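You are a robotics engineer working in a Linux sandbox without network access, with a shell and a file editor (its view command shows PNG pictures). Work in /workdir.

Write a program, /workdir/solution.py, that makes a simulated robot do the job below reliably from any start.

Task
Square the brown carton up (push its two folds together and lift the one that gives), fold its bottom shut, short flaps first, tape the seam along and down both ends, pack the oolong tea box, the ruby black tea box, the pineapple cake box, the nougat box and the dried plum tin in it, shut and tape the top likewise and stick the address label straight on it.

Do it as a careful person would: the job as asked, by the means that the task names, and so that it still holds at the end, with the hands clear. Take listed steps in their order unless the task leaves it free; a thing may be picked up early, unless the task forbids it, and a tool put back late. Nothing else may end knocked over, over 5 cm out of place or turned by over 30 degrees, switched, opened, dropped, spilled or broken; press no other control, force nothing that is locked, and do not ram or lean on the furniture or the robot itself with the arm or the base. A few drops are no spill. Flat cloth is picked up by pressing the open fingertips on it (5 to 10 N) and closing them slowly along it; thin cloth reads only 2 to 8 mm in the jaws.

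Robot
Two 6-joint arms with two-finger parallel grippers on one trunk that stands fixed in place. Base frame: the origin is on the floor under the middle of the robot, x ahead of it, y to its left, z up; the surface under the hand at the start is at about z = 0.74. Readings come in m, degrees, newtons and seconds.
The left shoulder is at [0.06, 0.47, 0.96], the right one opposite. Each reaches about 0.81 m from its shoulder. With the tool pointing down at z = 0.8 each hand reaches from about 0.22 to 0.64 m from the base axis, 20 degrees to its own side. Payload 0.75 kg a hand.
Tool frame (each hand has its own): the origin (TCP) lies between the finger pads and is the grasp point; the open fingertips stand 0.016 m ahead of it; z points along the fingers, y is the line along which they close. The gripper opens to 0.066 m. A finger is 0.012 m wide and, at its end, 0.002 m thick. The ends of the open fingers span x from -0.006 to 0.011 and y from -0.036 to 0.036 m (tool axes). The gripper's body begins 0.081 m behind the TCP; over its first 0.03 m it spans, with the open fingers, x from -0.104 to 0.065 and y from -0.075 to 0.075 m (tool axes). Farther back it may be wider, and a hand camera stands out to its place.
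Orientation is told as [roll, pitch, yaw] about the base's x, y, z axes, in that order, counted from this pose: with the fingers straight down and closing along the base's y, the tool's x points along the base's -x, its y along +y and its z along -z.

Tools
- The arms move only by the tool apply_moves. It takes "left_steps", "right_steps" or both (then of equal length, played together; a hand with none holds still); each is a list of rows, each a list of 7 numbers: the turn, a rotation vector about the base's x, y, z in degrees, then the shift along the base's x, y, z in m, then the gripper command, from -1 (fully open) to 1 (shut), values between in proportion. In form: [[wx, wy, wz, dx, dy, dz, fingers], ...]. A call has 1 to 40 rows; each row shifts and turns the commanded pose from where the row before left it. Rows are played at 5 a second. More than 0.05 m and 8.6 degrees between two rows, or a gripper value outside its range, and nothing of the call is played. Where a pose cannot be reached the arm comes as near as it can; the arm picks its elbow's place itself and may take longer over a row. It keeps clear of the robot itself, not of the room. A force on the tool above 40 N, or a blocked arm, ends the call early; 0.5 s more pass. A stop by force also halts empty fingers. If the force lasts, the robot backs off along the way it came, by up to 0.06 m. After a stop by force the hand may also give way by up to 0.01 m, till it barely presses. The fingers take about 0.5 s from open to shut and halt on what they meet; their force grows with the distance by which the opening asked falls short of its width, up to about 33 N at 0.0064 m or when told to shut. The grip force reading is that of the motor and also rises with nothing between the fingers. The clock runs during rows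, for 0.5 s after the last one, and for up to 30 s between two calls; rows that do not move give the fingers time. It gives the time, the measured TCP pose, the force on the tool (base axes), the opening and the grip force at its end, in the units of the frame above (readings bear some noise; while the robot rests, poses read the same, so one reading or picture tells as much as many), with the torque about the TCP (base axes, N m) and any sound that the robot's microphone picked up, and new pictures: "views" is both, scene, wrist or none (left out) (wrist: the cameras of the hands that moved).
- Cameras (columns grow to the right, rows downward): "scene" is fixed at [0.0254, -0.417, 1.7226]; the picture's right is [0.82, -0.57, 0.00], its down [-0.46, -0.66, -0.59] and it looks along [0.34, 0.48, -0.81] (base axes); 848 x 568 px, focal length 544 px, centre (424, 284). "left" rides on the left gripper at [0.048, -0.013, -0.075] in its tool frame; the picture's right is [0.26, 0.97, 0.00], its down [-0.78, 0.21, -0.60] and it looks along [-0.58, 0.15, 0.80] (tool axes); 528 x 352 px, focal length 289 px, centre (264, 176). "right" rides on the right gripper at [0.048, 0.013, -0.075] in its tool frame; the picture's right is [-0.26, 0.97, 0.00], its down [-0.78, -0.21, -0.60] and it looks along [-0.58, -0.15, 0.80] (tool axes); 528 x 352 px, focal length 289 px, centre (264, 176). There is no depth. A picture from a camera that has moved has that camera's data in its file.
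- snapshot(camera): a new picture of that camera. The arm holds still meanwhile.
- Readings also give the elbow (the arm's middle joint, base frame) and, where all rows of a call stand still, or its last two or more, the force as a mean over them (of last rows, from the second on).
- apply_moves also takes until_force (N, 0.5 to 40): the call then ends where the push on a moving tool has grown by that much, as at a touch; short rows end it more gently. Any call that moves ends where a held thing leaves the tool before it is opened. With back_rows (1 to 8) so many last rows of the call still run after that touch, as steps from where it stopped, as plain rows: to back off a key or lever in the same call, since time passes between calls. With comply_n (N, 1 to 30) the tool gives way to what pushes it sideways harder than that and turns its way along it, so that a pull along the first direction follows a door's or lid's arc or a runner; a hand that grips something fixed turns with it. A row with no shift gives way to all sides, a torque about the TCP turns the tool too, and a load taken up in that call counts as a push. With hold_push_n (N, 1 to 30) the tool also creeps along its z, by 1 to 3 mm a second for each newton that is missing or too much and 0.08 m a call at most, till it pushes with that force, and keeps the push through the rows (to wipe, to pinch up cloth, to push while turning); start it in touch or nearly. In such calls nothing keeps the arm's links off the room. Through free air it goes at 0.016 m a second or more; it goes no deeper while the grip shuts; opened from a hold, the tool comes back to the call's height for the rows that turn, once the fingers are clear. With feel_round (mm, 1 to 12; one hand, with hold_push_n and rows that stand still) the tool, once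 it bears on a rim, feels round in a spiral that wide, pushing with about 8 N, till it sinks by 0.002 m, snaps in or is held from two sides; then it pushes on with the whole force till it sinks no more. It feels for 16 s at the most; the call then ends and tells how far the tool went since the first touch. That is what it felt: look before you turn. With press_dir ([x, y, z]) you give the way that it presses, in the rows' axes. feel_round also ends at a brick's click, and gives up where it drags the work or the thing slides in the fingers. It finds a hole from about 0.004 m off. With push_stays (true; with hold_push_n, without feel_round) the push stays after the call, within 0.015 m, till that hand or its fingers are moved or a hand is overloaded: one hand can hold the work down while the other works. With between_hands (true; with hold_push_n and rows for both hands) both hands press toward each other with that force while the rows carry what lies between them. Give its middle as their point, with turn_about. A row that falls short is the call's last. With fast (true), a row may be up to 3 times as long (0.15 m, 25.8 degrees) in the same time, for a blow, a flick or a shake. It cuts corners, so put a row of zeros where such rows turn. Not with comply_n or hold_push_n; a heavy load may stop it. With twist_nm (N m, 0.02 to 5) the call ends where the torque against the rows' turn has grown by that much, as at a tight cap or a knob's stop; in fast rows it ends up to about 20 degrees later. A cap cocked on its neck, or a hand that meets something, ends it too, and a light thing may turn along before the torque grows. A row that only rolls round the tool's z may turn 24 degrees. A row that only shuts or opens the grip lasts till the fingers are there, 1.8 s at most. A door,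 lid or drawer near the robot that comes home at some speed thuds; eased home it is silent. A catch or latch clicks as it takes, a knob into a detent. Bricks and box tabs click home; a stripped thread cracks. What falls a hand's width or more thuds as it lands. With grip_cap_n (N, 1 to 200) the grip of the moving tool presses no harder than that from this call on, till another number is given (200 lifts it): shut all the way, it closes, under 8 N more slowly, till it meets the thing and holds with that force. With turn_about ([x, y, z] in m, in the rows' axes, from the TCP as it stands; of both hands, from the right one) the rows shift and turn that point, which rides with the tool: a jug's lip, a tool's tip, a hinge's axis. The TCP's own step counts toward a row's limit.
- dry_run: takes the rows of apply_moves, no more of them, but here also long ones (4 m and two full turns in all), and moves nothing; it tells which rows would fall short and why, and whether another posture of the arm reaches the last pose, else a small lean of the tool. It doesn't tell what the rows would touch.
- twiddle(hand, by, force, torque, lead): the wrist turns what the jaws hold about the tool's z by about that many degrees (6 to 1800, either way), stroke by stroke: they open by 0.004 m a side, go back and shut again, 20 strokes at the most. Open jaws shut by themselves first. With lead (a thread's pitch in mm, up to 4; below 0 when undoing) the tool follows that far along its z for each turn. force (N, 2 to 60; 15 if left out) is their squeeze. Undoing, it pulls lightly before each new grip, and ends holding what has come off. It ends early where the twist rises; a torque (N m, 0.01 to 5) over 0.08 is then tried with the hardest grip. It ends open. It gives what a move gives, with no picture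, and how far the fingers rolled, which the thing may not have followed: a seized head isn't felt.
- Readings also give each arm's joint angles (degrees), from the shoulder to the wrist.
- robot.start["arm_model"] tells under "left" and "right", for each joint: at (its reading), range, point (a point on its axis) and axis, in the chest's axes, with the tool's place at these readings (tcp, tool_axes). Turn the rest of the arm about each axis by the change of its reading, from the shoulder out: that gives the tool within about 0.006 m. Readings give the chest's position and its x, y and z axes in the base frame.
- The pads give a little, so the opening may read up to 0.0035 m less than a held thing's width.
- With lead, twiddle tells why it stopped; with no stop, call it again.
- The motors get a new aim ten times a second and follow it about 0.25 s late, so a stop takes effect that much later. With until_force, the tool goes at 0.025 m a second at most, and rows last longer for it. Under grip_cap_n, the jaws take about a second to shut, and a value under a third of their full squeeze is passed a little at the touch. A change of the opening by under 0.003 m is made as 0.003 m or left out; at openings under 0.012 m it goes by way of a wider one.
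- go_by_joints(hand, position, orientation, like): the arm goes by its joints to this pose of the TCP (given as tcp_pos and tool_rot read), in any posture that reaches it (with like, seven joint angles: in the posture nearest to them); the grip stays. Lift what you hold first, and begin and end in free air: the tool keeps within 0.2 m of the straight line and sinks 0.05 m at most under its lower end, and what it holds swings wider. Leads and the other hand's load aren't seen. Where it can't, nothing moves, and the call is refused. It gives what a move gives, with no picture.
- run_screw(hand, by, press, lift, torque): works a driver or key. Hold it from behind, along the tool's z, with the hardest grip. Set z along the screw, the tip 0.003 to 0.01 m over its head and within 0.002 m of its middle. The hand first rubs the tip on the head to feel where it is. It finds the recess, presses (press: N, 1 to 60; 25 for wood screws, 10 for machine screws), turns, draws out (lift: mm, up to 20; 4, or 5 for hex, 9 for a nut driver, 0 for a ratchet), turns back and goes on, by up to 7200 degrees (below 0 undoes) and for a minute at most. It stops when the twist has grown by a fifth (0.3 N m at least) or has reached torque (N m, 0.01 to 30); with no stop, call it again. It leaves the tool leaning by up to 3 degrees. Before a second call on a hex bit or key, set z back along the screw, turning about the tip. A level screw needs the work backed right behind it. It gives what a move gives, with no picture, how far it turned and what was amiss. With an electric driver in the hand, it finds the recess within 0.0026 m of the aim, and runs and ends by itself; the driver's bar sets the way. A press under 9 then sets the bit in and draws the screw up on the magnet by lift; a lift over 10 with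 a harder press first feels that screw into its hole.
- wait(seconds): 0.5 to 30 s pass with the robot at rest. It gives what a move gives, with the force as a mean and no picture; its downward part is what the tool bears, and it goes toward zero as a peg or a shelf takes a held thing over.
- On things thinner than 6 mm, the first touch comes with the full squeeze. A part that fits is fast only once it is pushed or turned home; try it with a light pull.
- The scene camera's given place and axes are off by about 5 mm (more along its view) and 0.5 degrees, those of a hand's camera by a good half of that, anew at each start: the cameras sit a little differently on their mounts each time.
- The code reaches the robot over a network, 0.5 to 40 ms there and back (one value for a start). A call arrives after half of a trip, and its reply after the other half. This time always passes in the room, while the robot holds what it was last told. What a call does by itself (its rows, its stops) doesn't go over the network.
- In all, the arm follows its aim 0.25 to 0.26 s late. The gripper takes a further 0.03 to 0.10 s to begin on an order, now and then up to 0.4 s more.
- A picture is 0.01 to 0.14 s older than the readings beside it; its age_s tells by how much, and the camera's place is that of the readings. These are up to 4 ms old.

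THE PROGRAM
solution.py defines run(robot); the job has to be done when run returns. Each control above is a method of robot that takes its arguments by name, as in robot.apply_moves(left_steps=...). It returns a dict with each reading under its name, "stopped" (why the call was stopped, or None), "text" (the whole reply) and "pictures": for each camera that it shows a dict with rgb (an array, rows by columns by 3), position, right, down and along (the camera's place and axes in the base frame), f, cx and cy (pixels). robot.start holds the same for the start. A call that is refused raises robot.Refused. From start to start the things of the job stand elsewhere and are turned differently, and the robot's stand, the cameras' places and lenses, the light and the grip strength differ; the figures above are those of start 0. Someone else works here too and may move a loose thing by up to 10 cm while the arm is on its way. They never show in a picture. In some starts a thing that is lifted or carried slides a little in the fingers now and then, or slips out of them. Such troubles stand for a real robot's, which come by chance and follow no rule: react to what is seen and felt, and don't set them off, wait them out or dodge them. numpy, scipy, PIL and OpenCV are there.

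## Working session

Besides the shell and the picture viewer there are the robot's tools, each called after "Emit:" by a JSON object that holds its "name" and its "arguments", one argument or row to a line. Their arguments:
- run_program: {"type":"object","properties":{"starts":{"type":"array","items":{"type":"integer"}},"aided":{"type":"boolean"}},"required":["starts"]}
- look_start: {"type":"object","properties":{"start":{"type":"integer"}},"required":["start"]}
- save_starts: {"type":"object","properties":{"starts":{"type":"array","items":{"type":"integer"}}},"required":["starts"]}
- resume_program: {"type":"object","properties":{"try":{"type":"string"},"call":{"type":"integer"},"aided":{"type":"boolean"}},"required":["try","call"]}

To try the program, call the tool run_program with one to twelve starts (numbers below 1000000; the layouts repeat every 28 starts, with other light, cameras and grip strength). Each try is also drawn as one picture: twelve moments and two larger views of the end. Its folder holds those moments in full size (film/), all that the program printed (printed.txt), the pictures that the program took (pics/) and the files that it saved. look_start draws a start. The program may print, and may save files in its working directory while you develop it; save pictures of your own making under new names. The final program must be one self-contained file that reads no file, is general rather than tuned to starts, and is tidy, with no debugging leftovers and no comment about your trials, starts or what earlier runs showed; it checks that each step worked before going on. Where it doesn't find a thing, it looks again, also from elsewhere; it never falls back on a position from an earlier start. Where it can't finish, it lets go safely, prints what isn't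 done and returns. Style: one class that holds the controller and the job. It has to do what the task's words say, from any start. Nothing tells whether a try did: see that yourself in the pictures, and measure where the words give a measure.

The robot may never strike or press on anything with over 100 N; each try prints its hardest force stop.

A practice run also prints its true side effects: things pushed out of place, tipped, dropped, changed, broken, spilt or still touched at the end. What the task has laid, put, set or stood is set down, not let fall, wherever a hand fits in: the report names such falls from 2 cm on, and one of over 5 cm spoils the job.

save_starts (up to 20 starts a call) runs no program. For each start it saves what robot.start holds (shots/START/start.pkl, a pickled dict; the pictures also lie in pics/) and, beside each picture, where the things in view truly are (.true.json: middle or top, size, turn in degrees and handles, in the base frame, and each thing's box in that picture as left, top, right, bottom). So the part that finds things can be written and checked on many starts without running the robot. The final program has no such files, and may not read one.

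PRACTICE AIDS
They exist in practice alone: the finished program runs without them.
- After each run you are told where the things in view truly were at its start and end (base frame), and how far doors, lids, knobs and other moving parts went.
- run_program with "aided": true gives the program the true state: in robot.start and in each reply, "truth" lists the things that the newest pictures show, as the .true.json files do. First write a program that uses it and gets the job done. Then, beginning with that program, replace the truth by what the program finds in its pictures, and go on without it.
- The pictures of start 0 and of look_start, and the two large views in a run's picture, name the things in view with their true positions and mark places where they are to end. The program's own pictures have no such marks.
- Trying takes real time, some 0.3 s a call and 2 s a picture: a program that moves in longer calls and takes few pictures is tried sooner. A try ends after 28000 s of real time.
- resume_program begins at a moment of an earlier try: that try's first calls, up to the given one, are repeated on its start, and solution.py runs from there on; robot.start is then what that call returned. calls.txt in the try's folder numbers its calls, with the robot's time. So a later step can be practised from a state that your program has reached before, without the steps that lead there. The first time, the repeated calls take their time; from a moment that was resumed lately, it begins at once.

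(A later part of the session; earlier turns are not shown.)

View /workdir/v/m0.png

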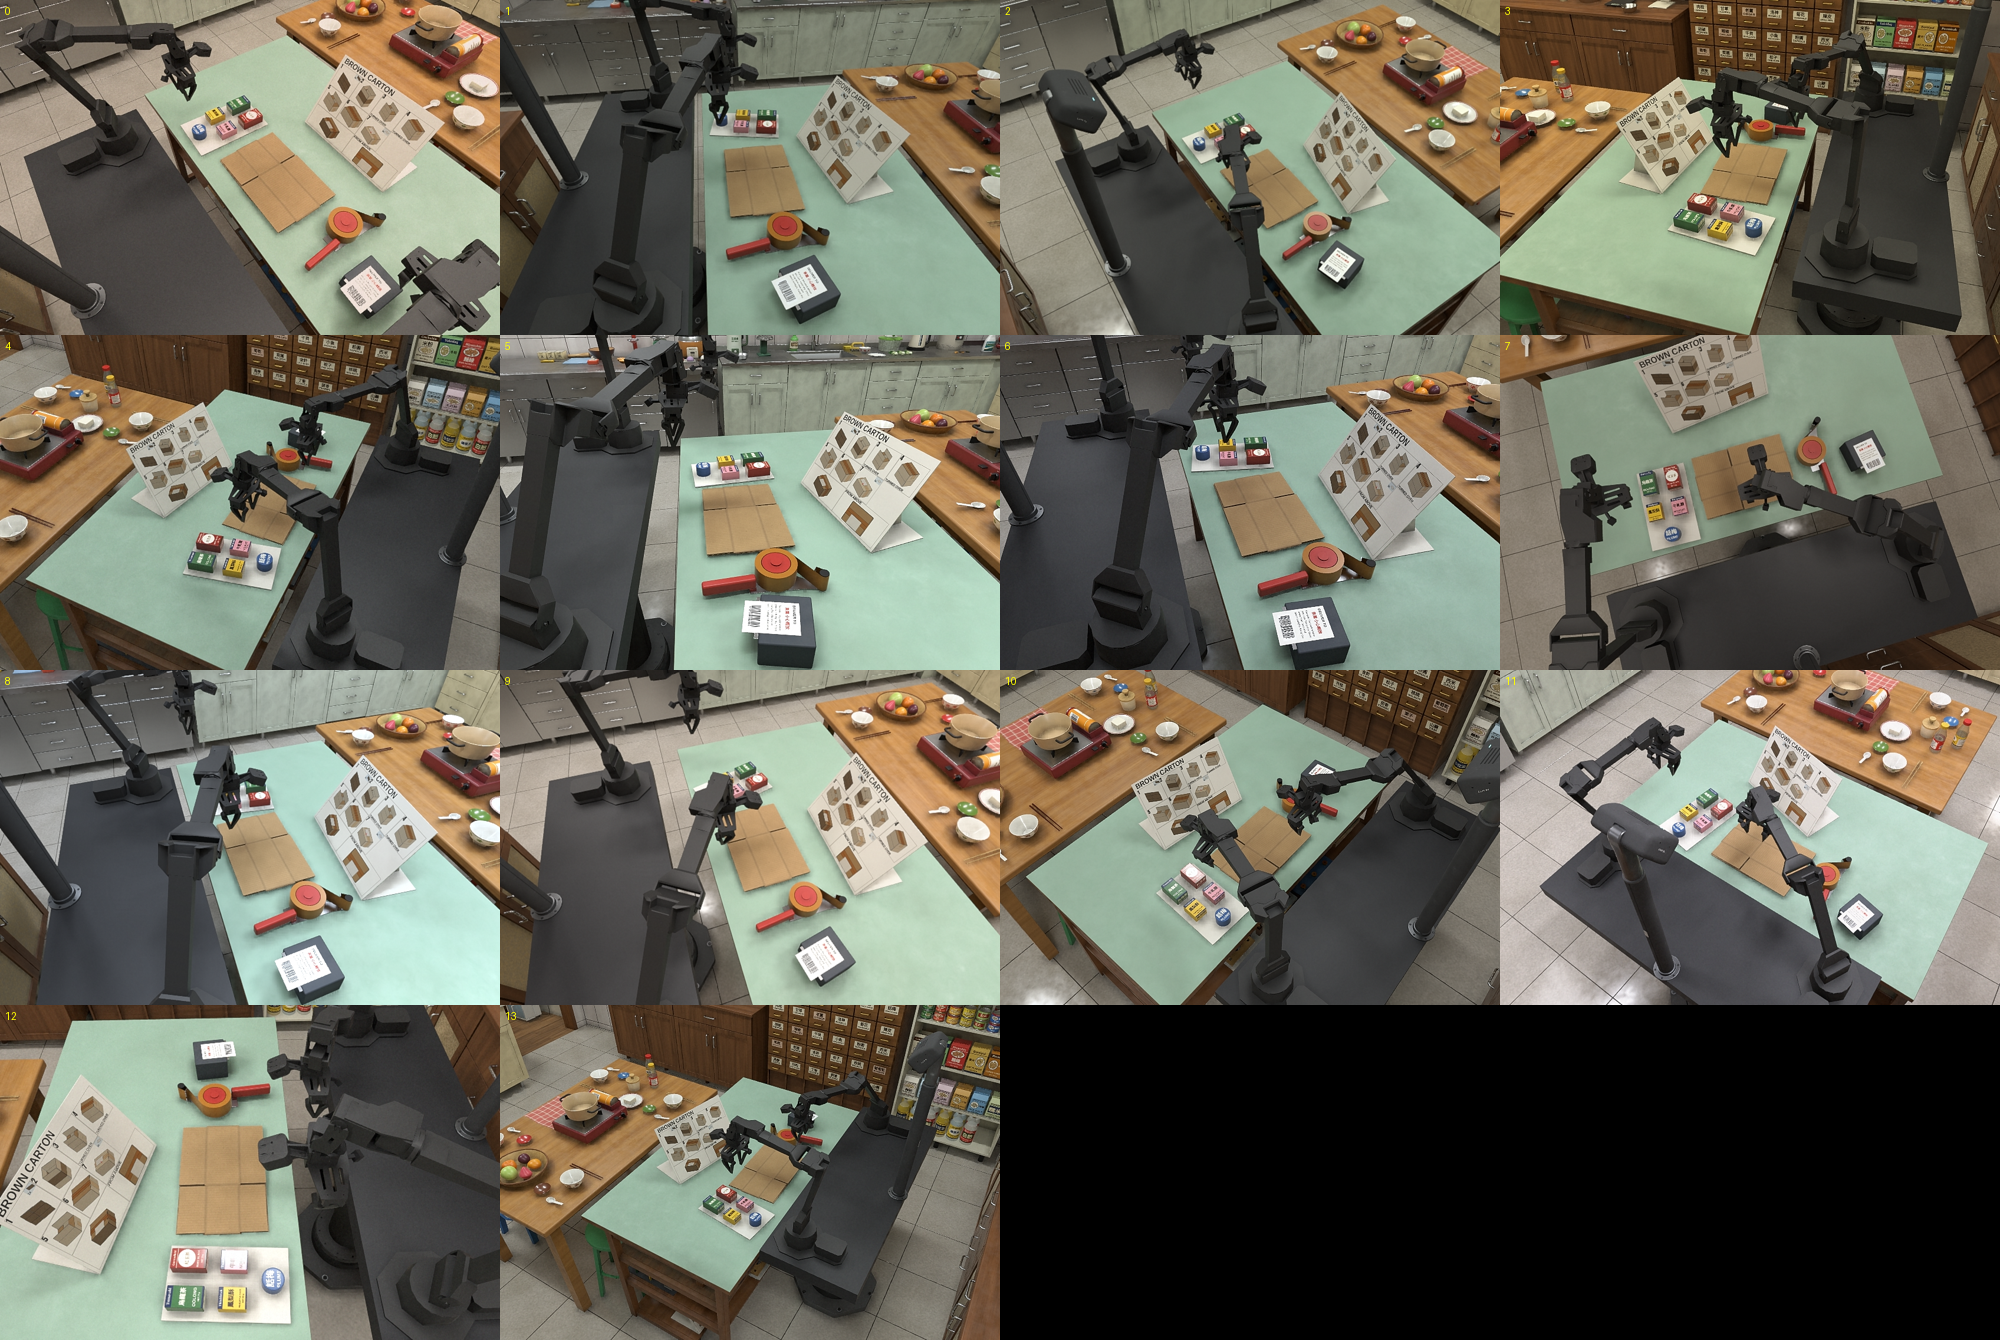

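View /workdir/v/m1.png

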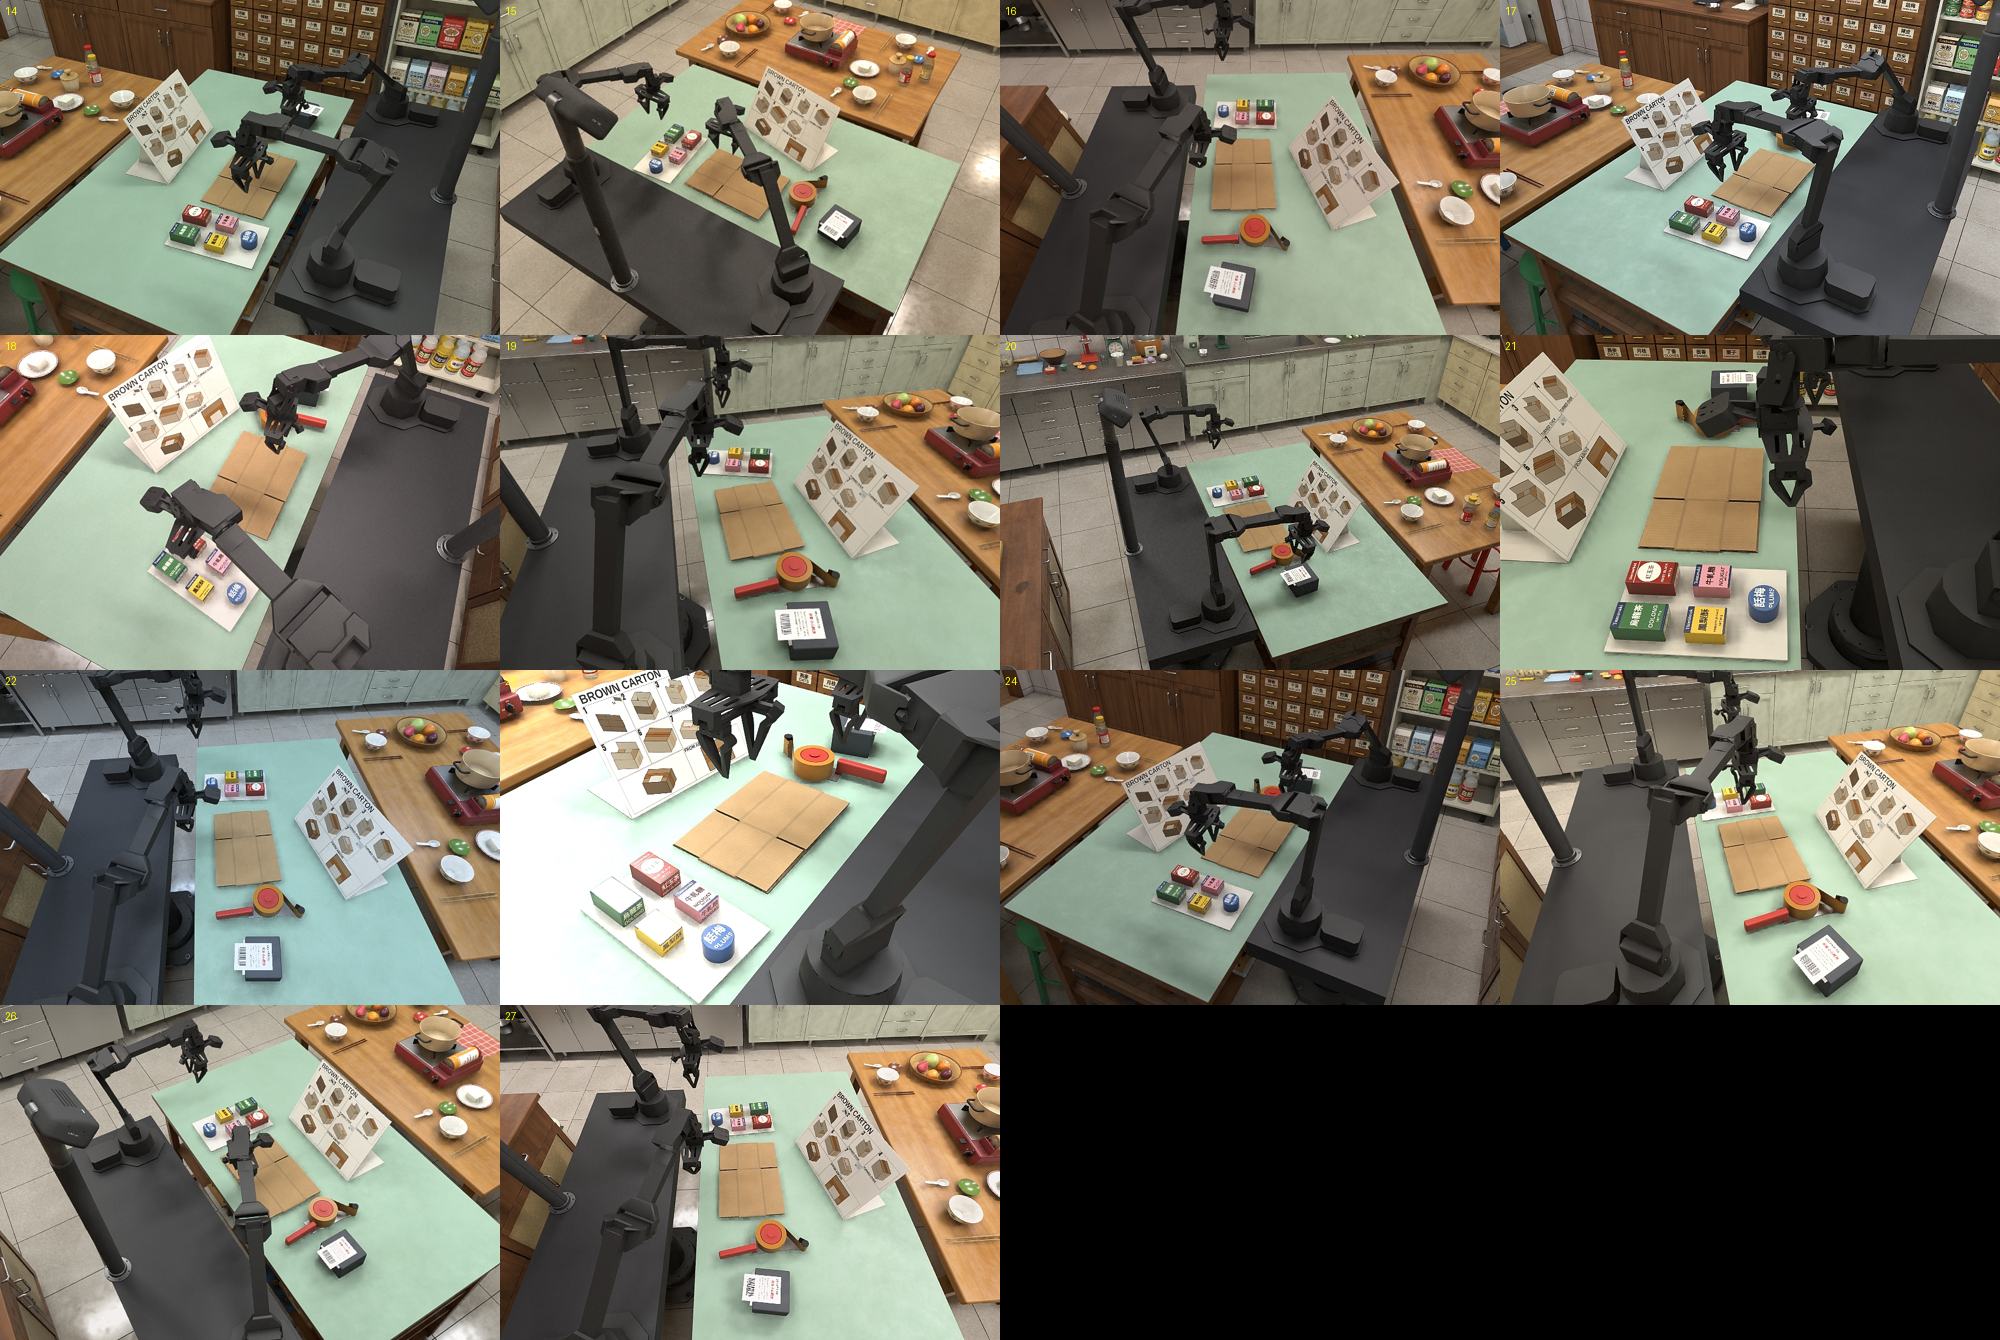

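```bash
cd /workdir; cat > solution.py <<'EOF'
import numpy as np, time, os
from scipy.spatial.transform import Rotation as Rot
from PIL import Image
R0=np.diag([-1.,1,-1])
def rpy(a): return Rot.from_euler('xyz',a,degrees=True).as_matrix()@R0
def run(robot):
    print(os.getcwd(), os.listdir('.'), os.path.exists('/workdir/shots'))
    print([m for m in dir(robot) if not m.startswith('_')])
    s=robot.start
    print(s.keys())
    cmd={h:[np.array(s[h+'_tcp_pos']),rpy(s[h+'_tool_rot'])] for h in('left','right')}
    def go(h,p,a,views=None,g=-1):
        p=np.array(p);R=rpy(a)
        w=Rot.from_matrix(R@cmd[h][1].T).as_rotvec(degrees=True);d=p-cmd[h][0]
        n=int(max(np.linalg.norm(w)/8,np.linalg.norm(d)/0.04))+1
        t=time.time()
        kw={h+'_steps':[[*(w/n),*(d/n),g]]*n}
        if views: kw['views']=views
        r=robot.apply_moves(**kw)
        cmd[h]=[p,R]
        print(h,p,a,'->',r[h+'_tcp_pos'],r[h+'_tool_rot'],r[h+'_force'],r['stopped'],r['time_s'],round(time.time()-t,2))
        return r
    r=go('right',[0.40,-0.25,0.92],[0,0,0],'wrist')
    print(r['text']); print(r.keys()); print(r.get('truth'))
    go('right',[0.40,-0.25,0.92],[0,0,0])
    go('right',[0.40,-0.25,0.92],[0,0,0])
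    go('right',[0.56,-0.2,0.87],[0,20,0],'wrist')
    go('right',[0.62,-0.22,0.84],[0,20,0],'wrist')
    go('right',[0.60,-0.28,0.84],[0,0,60],'wrist')
    go('right',[0.60,-0.28,0.94],[0,0,0])
    go('right',[0.36,-0.39,0.87],[0,0,0],'wrist')
    go('right',[0.45,-0.3,1.0],[0,0,0])
    go('right',[0.60,-0.05,0.98],[0,-20,0],'wrist')
    go('right',[0.62,-0.05,0.90],[0,-20,0],'wrist')
    go('right',[0.45,-0.3,1.0],[0,0,0])
    go('left',[0.62,0.13,0.98],[0,-20,0],'wrist')
    go('left',[0.45,0.25,0.9],[0,0,0],'wrist')
    print(robot.dry_run(left_steps=[[0,0,0,0.5,0,0,-1]]))
    t=time.time();r=robot.snapshot(camera='scene');print(time.time()-t,r.keys())
EOF
```

```text
(no output)
```

Emit:
{"name": "run_program", "arguments": {
  "starts": [0],
  "aided": true
}}

```text
start 0: the program ran to its end; ended at 24 s after 16 calls; force stops 0; side effects: none; picture: runs/003_start0/film.png
truly, at the start (base frame, m): brown carton middle [0.47, 0.155, 0.742], turned -90.0 degrees; oolong tea box middle [0.555, 0.452, 0.766], turned -92.0 degrees; brown carton inside top [0.425, 0.155, 0.818], turned -90.0 degrees; ruby black tea box middle [0.551, 0.358, 0.766], turned -92.0 degrees; pineapple cake box middle [0.442, 0.456, 0.764], turned -92.0 degrees; nougat box middle [0.438, 0.362, 0.764], turned -92.0 degrees; dried plum tin middle [0.343, 0.413, 0.766], turned -92.0 degrees; address label middle [0.419, -0.387, 0.815], turned -91.0 degrees; label feeder middle [0.445, -0.388, 0.777], turned -91.0 degrees; white parts board middle [0.455, 0.409, 0.743], turned -92.0 degrees; brown carton left bottom flap middle [0.385, 0.19, 0.748], turned to 0.0 degrees (shut 90.0, open 0.0); brown carton front bottom flap middle [0.381, 0.155, 0.742],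 turned to 0.0 degrees (shut 90.0, open 0.0); brown carton left wall middle [0.47, 0.19, 0.748], turned to 2.0 degrees (shut 90.0, open 0.0); red tape gun middle [0.492, -0.218, 0.769], turned 3.0 degrees; brown carton left top flap middle [0.555, 0.19, 0.748], turned to 0.0 degrees (shut 90.0, open 0.0); brown carton front top flap middle [0.559, 0.155, 0.742], turned to 0.0 degrees (shut 90.0, open 0.0)
truly, at the end (base frame, m): brown carton middle [0.47, 0.155, 0.742], turned -90.0 degrees; oolong tea box middle [0.555, 0.452, 0.766], turned -92.0 degrees; brown carton inside top [0.425, 0.155, 0.818], turned -90.0 degrees; ruby black tea box middle [0.551, 0.358, 0.766], turned -92.0 degrees; pineapple cake box middle [0.442, 0.456, 0.764], turned -92.0 degrees; nougat box middle [0.438, 0.362, 0.764], turned -92.0 degrees; dried plum tin middle [0.343, 0.413, 0.766], turned -92.0 degrees; address label middle [0.419, -0.387, 0.815], turned -91.0 degrees; brown carton left bottom flap middle [0.385, 0.19, 0.748], turned to 0.0 degrees (shut 90.0, open 0.0); brown carton left wall middle [0.47, 0.19, 0.748], turned to 2.0 degrees (shut 90.0, open 0.0); brown carton front bottom flap middle [0.381, 0.155, 0.742], turned to 0.0 degrees (shut 90.0, open 0.0); white parts board middle [0.455, 0.409, 0.743], turned -92.0 degrees; brown carton left top flap middle [0.555, 0.19, 0.748], turned to 0.0 degrees (shut 90.0, open 0.0); brown carton front top flap middle [0.559, 0.155, 0.742], turned to 0.0 degrees (shut 90.0, open 0.0); label feeder middle [0.445, -0.388, 0.777], turned -91.0 degrees; brown carton back bottom flap middle [0.381, 0.005, 0.751], turned to 0.0 degrees (shut 90.0, open 0.0)
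truly, parts that move: brown carton left bottom flap turns from 90 (shut) to 0 (open) degrees: 0 at the start, 0 to 0 on the way, 0 at the end; brown carton front bottom flap turns from 90 (shut) to 0 (open) degrees: 0 at the start, 0 to 0 on the way, 0 at the end; brown carton left wall turns from 90 (shut) to 0 (open) degrees: 2 at the start, 2 to 2 on the way, 2 at the end; brown carton left top flap turns from 90 (shut) to 0 (open) degrees: 0 at the start, 0 to 0 on the way, 0 at the end; brown carton front top flap turns from 90 (shut) to 0 (open) degrees: 0 at the start, 0 to 0 on the way, 0 at the end; brown carton right bottom flap turns from 90 (shut) to 0 (open) degrees: -0 at the start, -0 to -0 on the way, -0 at the end; brown carton right wall turns from 90 (shut) to 0 (open) degrees: 2 at the start, 2 to 2 on the way, 2 at the end; brown carton back bottom flap turns from 90 (shut) to 0 (open) degrees: 0 at the start, 0 to 0 on the way, 0 at the end
e', 'top': [0.425, 0.155, 0.818], 'size': [0.208, 0.138], 'yaw': -90.0}, {'name': 'ruby black tea box', 'centre': [0.551, 0.358, 0.766], 'size': [0.052, 0.09, 0.038], 'yaw': -92.0, 'tilt': 0, 'foot_top_z': [0.747, 0.785]}, {'name': 'pineapple cake box', 'centre': [0.442, 0.456, 0.764], 'size': [0.052, 0.068, 0.034], 'yaw': -92.0, 'tilt': 0, 'foot_top_z': [0.747, 0.781]}, {'name': 'nougat box', 'centre': [0.438, 0.362, 0.764], 'size': [0.052, 0.068, 0.034], 'yaw': -92.0, 'tilt': 0, 'foot_top_z': [0.747, 0.781]}, {'name': 'dried plum tin', 'centre': [0.343, 0.413, 0.766], 'size': [0.055, 0.055, 0.038], 'yaw': -92.0, 'tilt': 0, 'foot_top_z': [0.747, 0.785]}, {'name': 'address label', 'centre': [0.419, -0.387, 0.815], 'size': [0.076, 0.114, 0.0], 'yaw': -91.0, 'tilt': 0, 'foot_top_z': [0.814, 0.816]}, {'name': 'brown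 carton left bottom flap', 'centre': [0.385, 0.19, 0.748], 'handles': [[0.355, 0.166, 0.749]], 'moves': 'turns', 'axis': [0.0, -1.0, 0.03], 'pivot': [0.423, 0.19, 0.748], 'now': 0.0, 'shut_open': [90.0, 0.0]}, {'name': 'brown carton left wall', 'centre': [0.47, 0.19, 0.748], 'moves': 'turns', 'axis': [-1.0, 0.0, 0.0], 'pivot': [0.47, 0.115, 0.749], 'now': 2.0, 'shut_open': [90.0, 0.0]}, {'name': 'brown carton front bottom flap', 'centre': [0.381, 0.155, 0.742], 'handles': [[0.351, 0.191, 0.742]], 'moves': 'turns', 'axis': [0.0, 1.0, 0.0], 'pivot': [0.419, 0.155, 0.742], 'now': 0.0, 'shut_open': [90.0, 0.0]}, {'name': 'white parts board', 'centre': [0.455, 0.409, 0.743], 'size': [0.19, 0.31, 0.007], 'yaw': -92.0, 'tilt': 0, 'foot_top_z': [0.74, 0.747]}, {'name': 'brown carton left top flap', 'centre': [0.555, 0.19, 0.748], 'handles': [[0.585, 0.19, 0.748]], 'moves': 'turns', 'axis': [0.0, 1.0, -0.03], 'pivot': [0.517, 0.19, 0.748], 'now': 0.0, 'shut_open': [90.0, 0.0]}, {'name': 'brown carton front top flap', 'centre': [0.559, 0.155, 0.742], 'handles': [[0.589, 0.155, 0.742]], 'moves': 'turns', 'axis': [0.0, -1.0, 0.0], 'pivot': [0.521, 0.155, 0.742], 'now': 0.0, 'shut_open': [90.0, 0.0]}, {'name': 'label feeder', 'centre': [0.445, -0.388, 0.777], 'size': [0.12, 0.118, 0.075], 'yaw': -91.0, 'tilt': 0, 'foot_top_z': [0.74, 0.815]}, {'name': 'brown carton back bottom flap', 'centre': [0.381, 0.005, 0.751], 'handles': [[0.351, -0.031, 0.751]], 'moves': 'turns', 'axis': [0.0, -1.0, 0.0], 'pivot': [0.419, 0.005, 0.751], 'now': 0.0, 'shut_open': [90.0, 0.0]}], 'pictures': {}}
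0.6118762493133545 dict_keys(['stopped', 'text', 'taken', 'truth', 'pictures'])
```

```bash
cd /workdir; ls -R runs | head -60; cut -c1-400 runs/003_start0/printed.txt; cat runs/003_start0/calls.txt | cut -c1-200
```

```text
runs:
003_start0

runs/003_start0:
calls.txt
film
film.png
pics
printed.txt
solution.py

runs/003_start0/film:
00_0s.png
01_6s.png
02_6s.png
03_12s.png
04_12s.png
05_17s.png
06_17s.png
07_22s.png
08_22s.png
09_24s.png
10_24s.png
11_24s.png

runs/003_start0/pics:
000_left.json
000_left.png
000_right.json
000_right.png
000_scene.json
000_scene.png
001_right.json
001_right.png
004_right.json
004_right.png
005_right.json
005_right.png
007_right.json
007_right.png
009_right.json
009_right.png
012_right.json
012_right.png
013_right.json
013_right.png
016_left.json
016_left.png
018_left.json
018_left.png
020_scene.json
020_scene.png
/workdir/runs/003_start0 ['.link', 'solution.py', 'printed.txt', 'pics'] True
['Refused', 'start']
dict_keys(['stopped', 'text', 'time_s', 'left_tcp_pos', 'left_tool_rot', 'left_force', 'left_wrist_torque', 'left_gripper_width', 'left_grasp_force', 'left_joint angles', 'left_elbow', 'right_tcp_pos', 'right_tool_rot', 'right_force', 'right_wrist_torque', 'right_gripper_width', 'right_grasp_force', 'right_joint angles', 'right_elbow', 'chest position', 'chest axes', 'truth', 'pictures', 'arm_mode
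right [ 0.4  -0.25  0.92] [0, 0, 0] -> [0.3957, -0.2544, 0.922] [-0.4, 0.2, -0.1] [-4.9, -2.7, -0.6] None 1.9 1.81
time_s: 1.9
left_tcp_pos: [0.302, 0.3761, 1.0245]
left_tool_rot: [0.2, 0.6, 0.0]
left_force: [-0.8, 0.7, -1.2]
left_wrist_torque: [-0.03, -0.13, -0.03]
left_gripper_width: 0.0659
left_grasp_force: 0.1
left_joint angles: [21.2, -17.9, 0.0, 115.5, 0.0, 83.1, 21.2]
left_elbow: [0.027, 0.483, 1.2641]
right_tcp_pos: [0.3957, -0.2544, 0.922]
right_tool_rot: [-0.4, 0.2, -0.1]
right_force: [-4.9, -2.7, -0.6]
right_wrist_torque: [-0.05, 0.07, 0.0]
right_gripper_width: 0.0659
right_grasp_force: 0.0
right_joint angles: [32.8, 12.8, 0.0, 100.3, -0.3, 67.3, 33.0]
right_elbow: [0.1649, -0.402, 1.2389]
right joints allow a turn about the tool's z of: [140.0, -200.0]
chest position: [-0.0, -0.0003, 0.9601]
chest axes: [[1.0, 0.0, 0.0], [0.0, 1.0, 0.0], [0.0, 0.0, 1.0]]
dict_keys(['stopped', 'text', 'time_s', 'left_tcp_pos', 'left_tool_rot', 'left_force', 'left_wrist_torque', 'left_gripper_width', 'left_grasp_force', 'left_joint angles', 'left_elbow', 'right_tcp_pos', 'right_tool_rot', 'right_force', 'right_wrist_torque', 'right_gripper_width', 'right_grasp_force', 'right_joint angles', 'right_elbow', "right joints allow a turn about the tool's z of", 'chest posi
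[{'name': 'brown carton', 'centre': [0.47, 0.155, 0.742], 'size': [0.22, 0.101, 0.004], 'yaw': -90.0, 'tilt': 0, 'foot_top_z': [0.74, 0.743]}, {'name': 'oolong tea box', 'centre': [0.555, 0.452, 0.766], 'size': [0.052, 0.09, 0.038], 'yaw': -92.0, 'tilt': 0, 'foot_top_z': [0.747, 0.785]}, {'name': 'brown carton inside', 'top': [0.425, 0.155, 0.818], 'size': [0.208, 0.138], 'yaw': -90.0}, {'name': '
right [ 0.4  -0.25  0.92] [0, 0, 0] -> [0.3963, -0.2534, 0.9216] [-0.4, 0.1, -0.1] [-3.7, -1.6, 0.1] None 2.7 0.59
right [ 0.4  -0.25  0.92] [0, 0, 0] -> [0.3965, -0.2533, 0.9217] [-0.4, 0.1, -0.1] [-3.3, -2.7, 0.0] None 3.4 0.57
right [ 0.56 -0.2   0.87] [0, 20, 0] -> [0.5331, -0.2065, 0.8743] [-0.2, 16.7, 0.2] [-8.8, -3.7, 0.0] None 5.0 1.53
right [ 0.62 -0.22  0.84] [0, 20, 0] -> [0.5382, -0.2079, 0.8719] [-0.2, 16.7, 0.1] [-2.1, -0.5, 0.6] None 5.8 0.91
right [ 0.6  -0.28  0.84] [0, 0, 60] -> [0.5139, -0.271, 0.8588] [1.8, -1.7, 59.7] [6.3, 2.4, -1.8] None 8.0 2.07
right [ 0.6  -0.28  0.94] [0, 0, 0] -> [0.5185, -0.2749, 0.9541] [-1.1, -1.3, 0.3] [-0.5, 0.4, -3.3] None 10.1 1.68
right [ 0.36 -0.39  0.87] [0, 0, 0] -> [0.2749, -0.3796, 0.9032] [-0.4, -2.9, 0.4] [2.8, 2.1, 0.9] None 12.0 1.89
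right [ 0.45 -0.3   1.  ] [0, 0, 0] -> [0.3604, -0.2913, 1.0325] [-0.3, -3.5, 0.2] [-3.4, -1.9, -2.2] None 13.6 1.27
right [ 0.6  -0.05  0.98] [0, -20, 0] -> [0.5064, -0.0553, 1.0089] [-0.8, -22.1, 0.3] [-3.0, -2.6, -1.6] None 15.7 2.22
right [ 0.62 -0.05  0.9 ] [0, -20, 0] -> [0.526, -0.0551, 0.9155] [-2.1, -21.2, 1.2] [3.9, 4.4, -0.2] None 17.1 1.33
right [ 0.45 -0.3   1.  ] [0, 0, 0] -> [0.3645, -0.3025, 1.0323] [-0.6, -2.3, 0.1] [3.7, 2.9, -0.1] None 19.2 1.66
left [0.62 0.13 0.98] [0, -20, 0] -> [0.5932, 0.1501, 0.9813] [-0.1, -18.6, 0.1] [-2.5, 1.6, 0.0] None 22.4 2.9
left [0.45 0.25 0.9 ] [0, 0, 0] -> [0.4243, 0.2705, 0.8914] [0.6, 2.6, -0.3] [4.7, -2.6, -0.7] None 24.4 1.94
{'stopped': None, 'text': 'left hand would fall short: row 1 (row 1: the arm is stretched; short by 0.315 m and 0.0 degrees; no clear posture reaches the last pose from here)', 'left hand would fall short': 'row 1 (row 1: the arm is stretched; short by 0.315 m and 0.0 degrees; no clear posture reaches the last pose from here)', 'truth': [{'name': 'brown carton', 'centre': [0.47, 0.155, 0.742], 'si
0.6118762493133545 dict_keys(['stopped', 'text', 'taken', 'truth', 'pictures'])
1 1.9 s apply_moves
2 2.7 s apply_moves
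3 3.4 s apply_moves
4 5.0 s apply_moves
5 5.8 s apply_moves
6 8.0 s apply_moves
7 10.1 s apply_moves
8 12.0 s apply_moves
9 13.6 s apply_moves
10 15.7 s apply_moves
11 17.1 s apply_moves
12 19.2 s apply_moves
13 22.4 s apply_moves
14 24.4 s apply_moves
15 24.4 s dry_run
16 24.4 s snapshot
```

View /workdir/runs/003_start0/film.png

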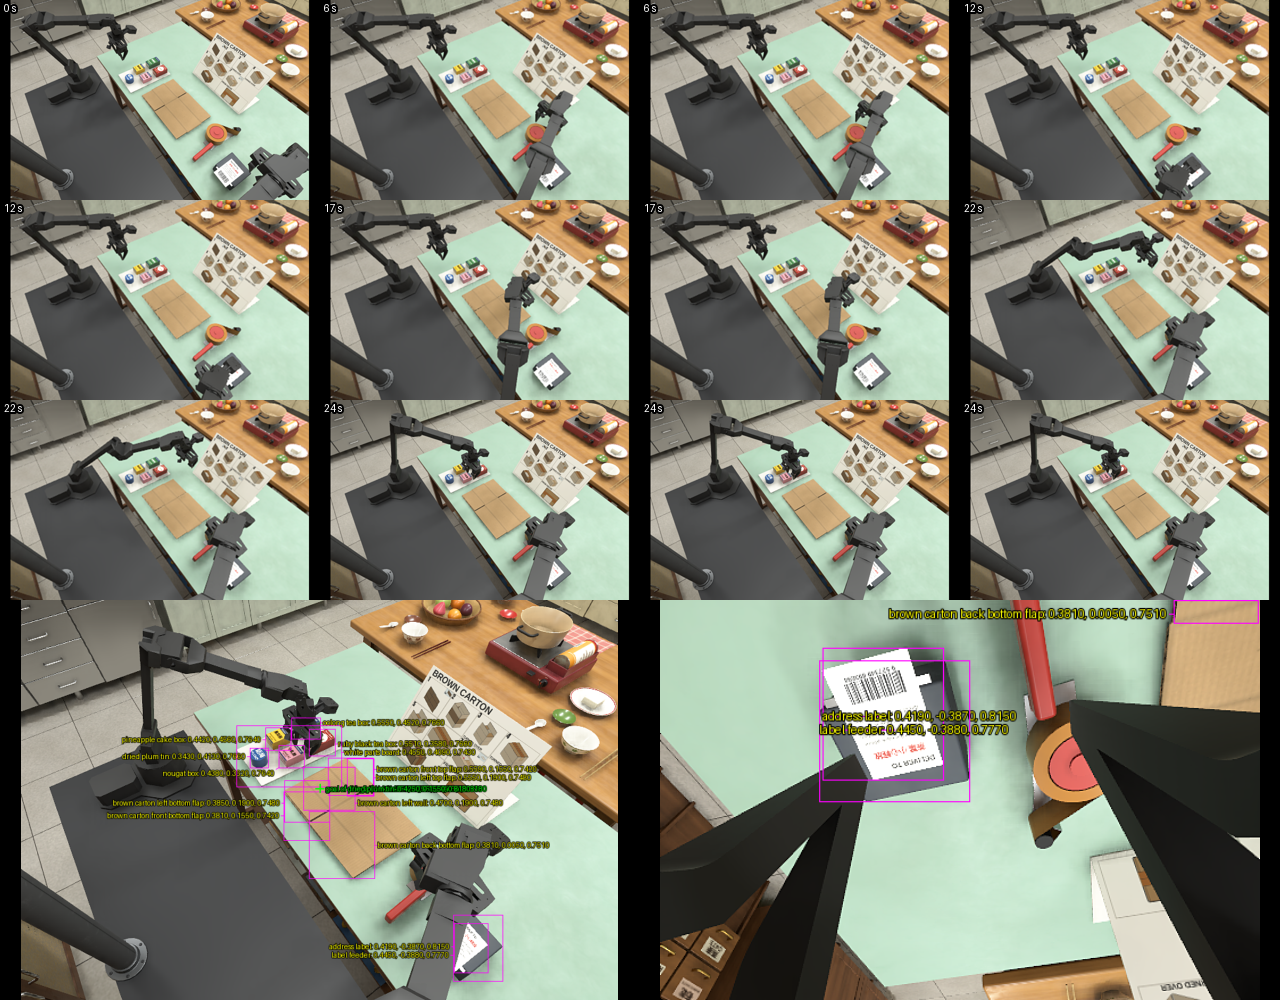

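```bash
cd /workdir; cat > mont.py <<'EOF'
import sys
from PIL import Image,ImageDraw
def mont(files,out='v/m.png',cols=3,w=660):
    ims=[Image.open(f).convert('RGB') for f in files]
    h=int(w*352/528)
    rows=(len(ims)+cols-1)//cols
    W=Image.new('RGB',(cols*w,rows*h))
    for i,(im,f) in enumerate(zip(ims,files)):
        im=im.resize((w,h),Image.LANCZOS); ImageDraw.Draw(im).text((4,4),f.split('/')[-1],fill=(255,255,0))
        W.paste(im,((i%cols)*w,(i//cols)*h))
    W.save(out)
if __name__=='__main__':
    mont(sys.argv[3:],cols=int(sys.argv[1]),w=int(sys.argv[2]))
EOF
cd runs/003_start0/pics; cd /workdir; python3 mont.py 2 900 runs/003_start0/pics/{001,005,007,009,013}_right.png runs/003_start0/pics/016_left.png
```

```text
(no output)
```

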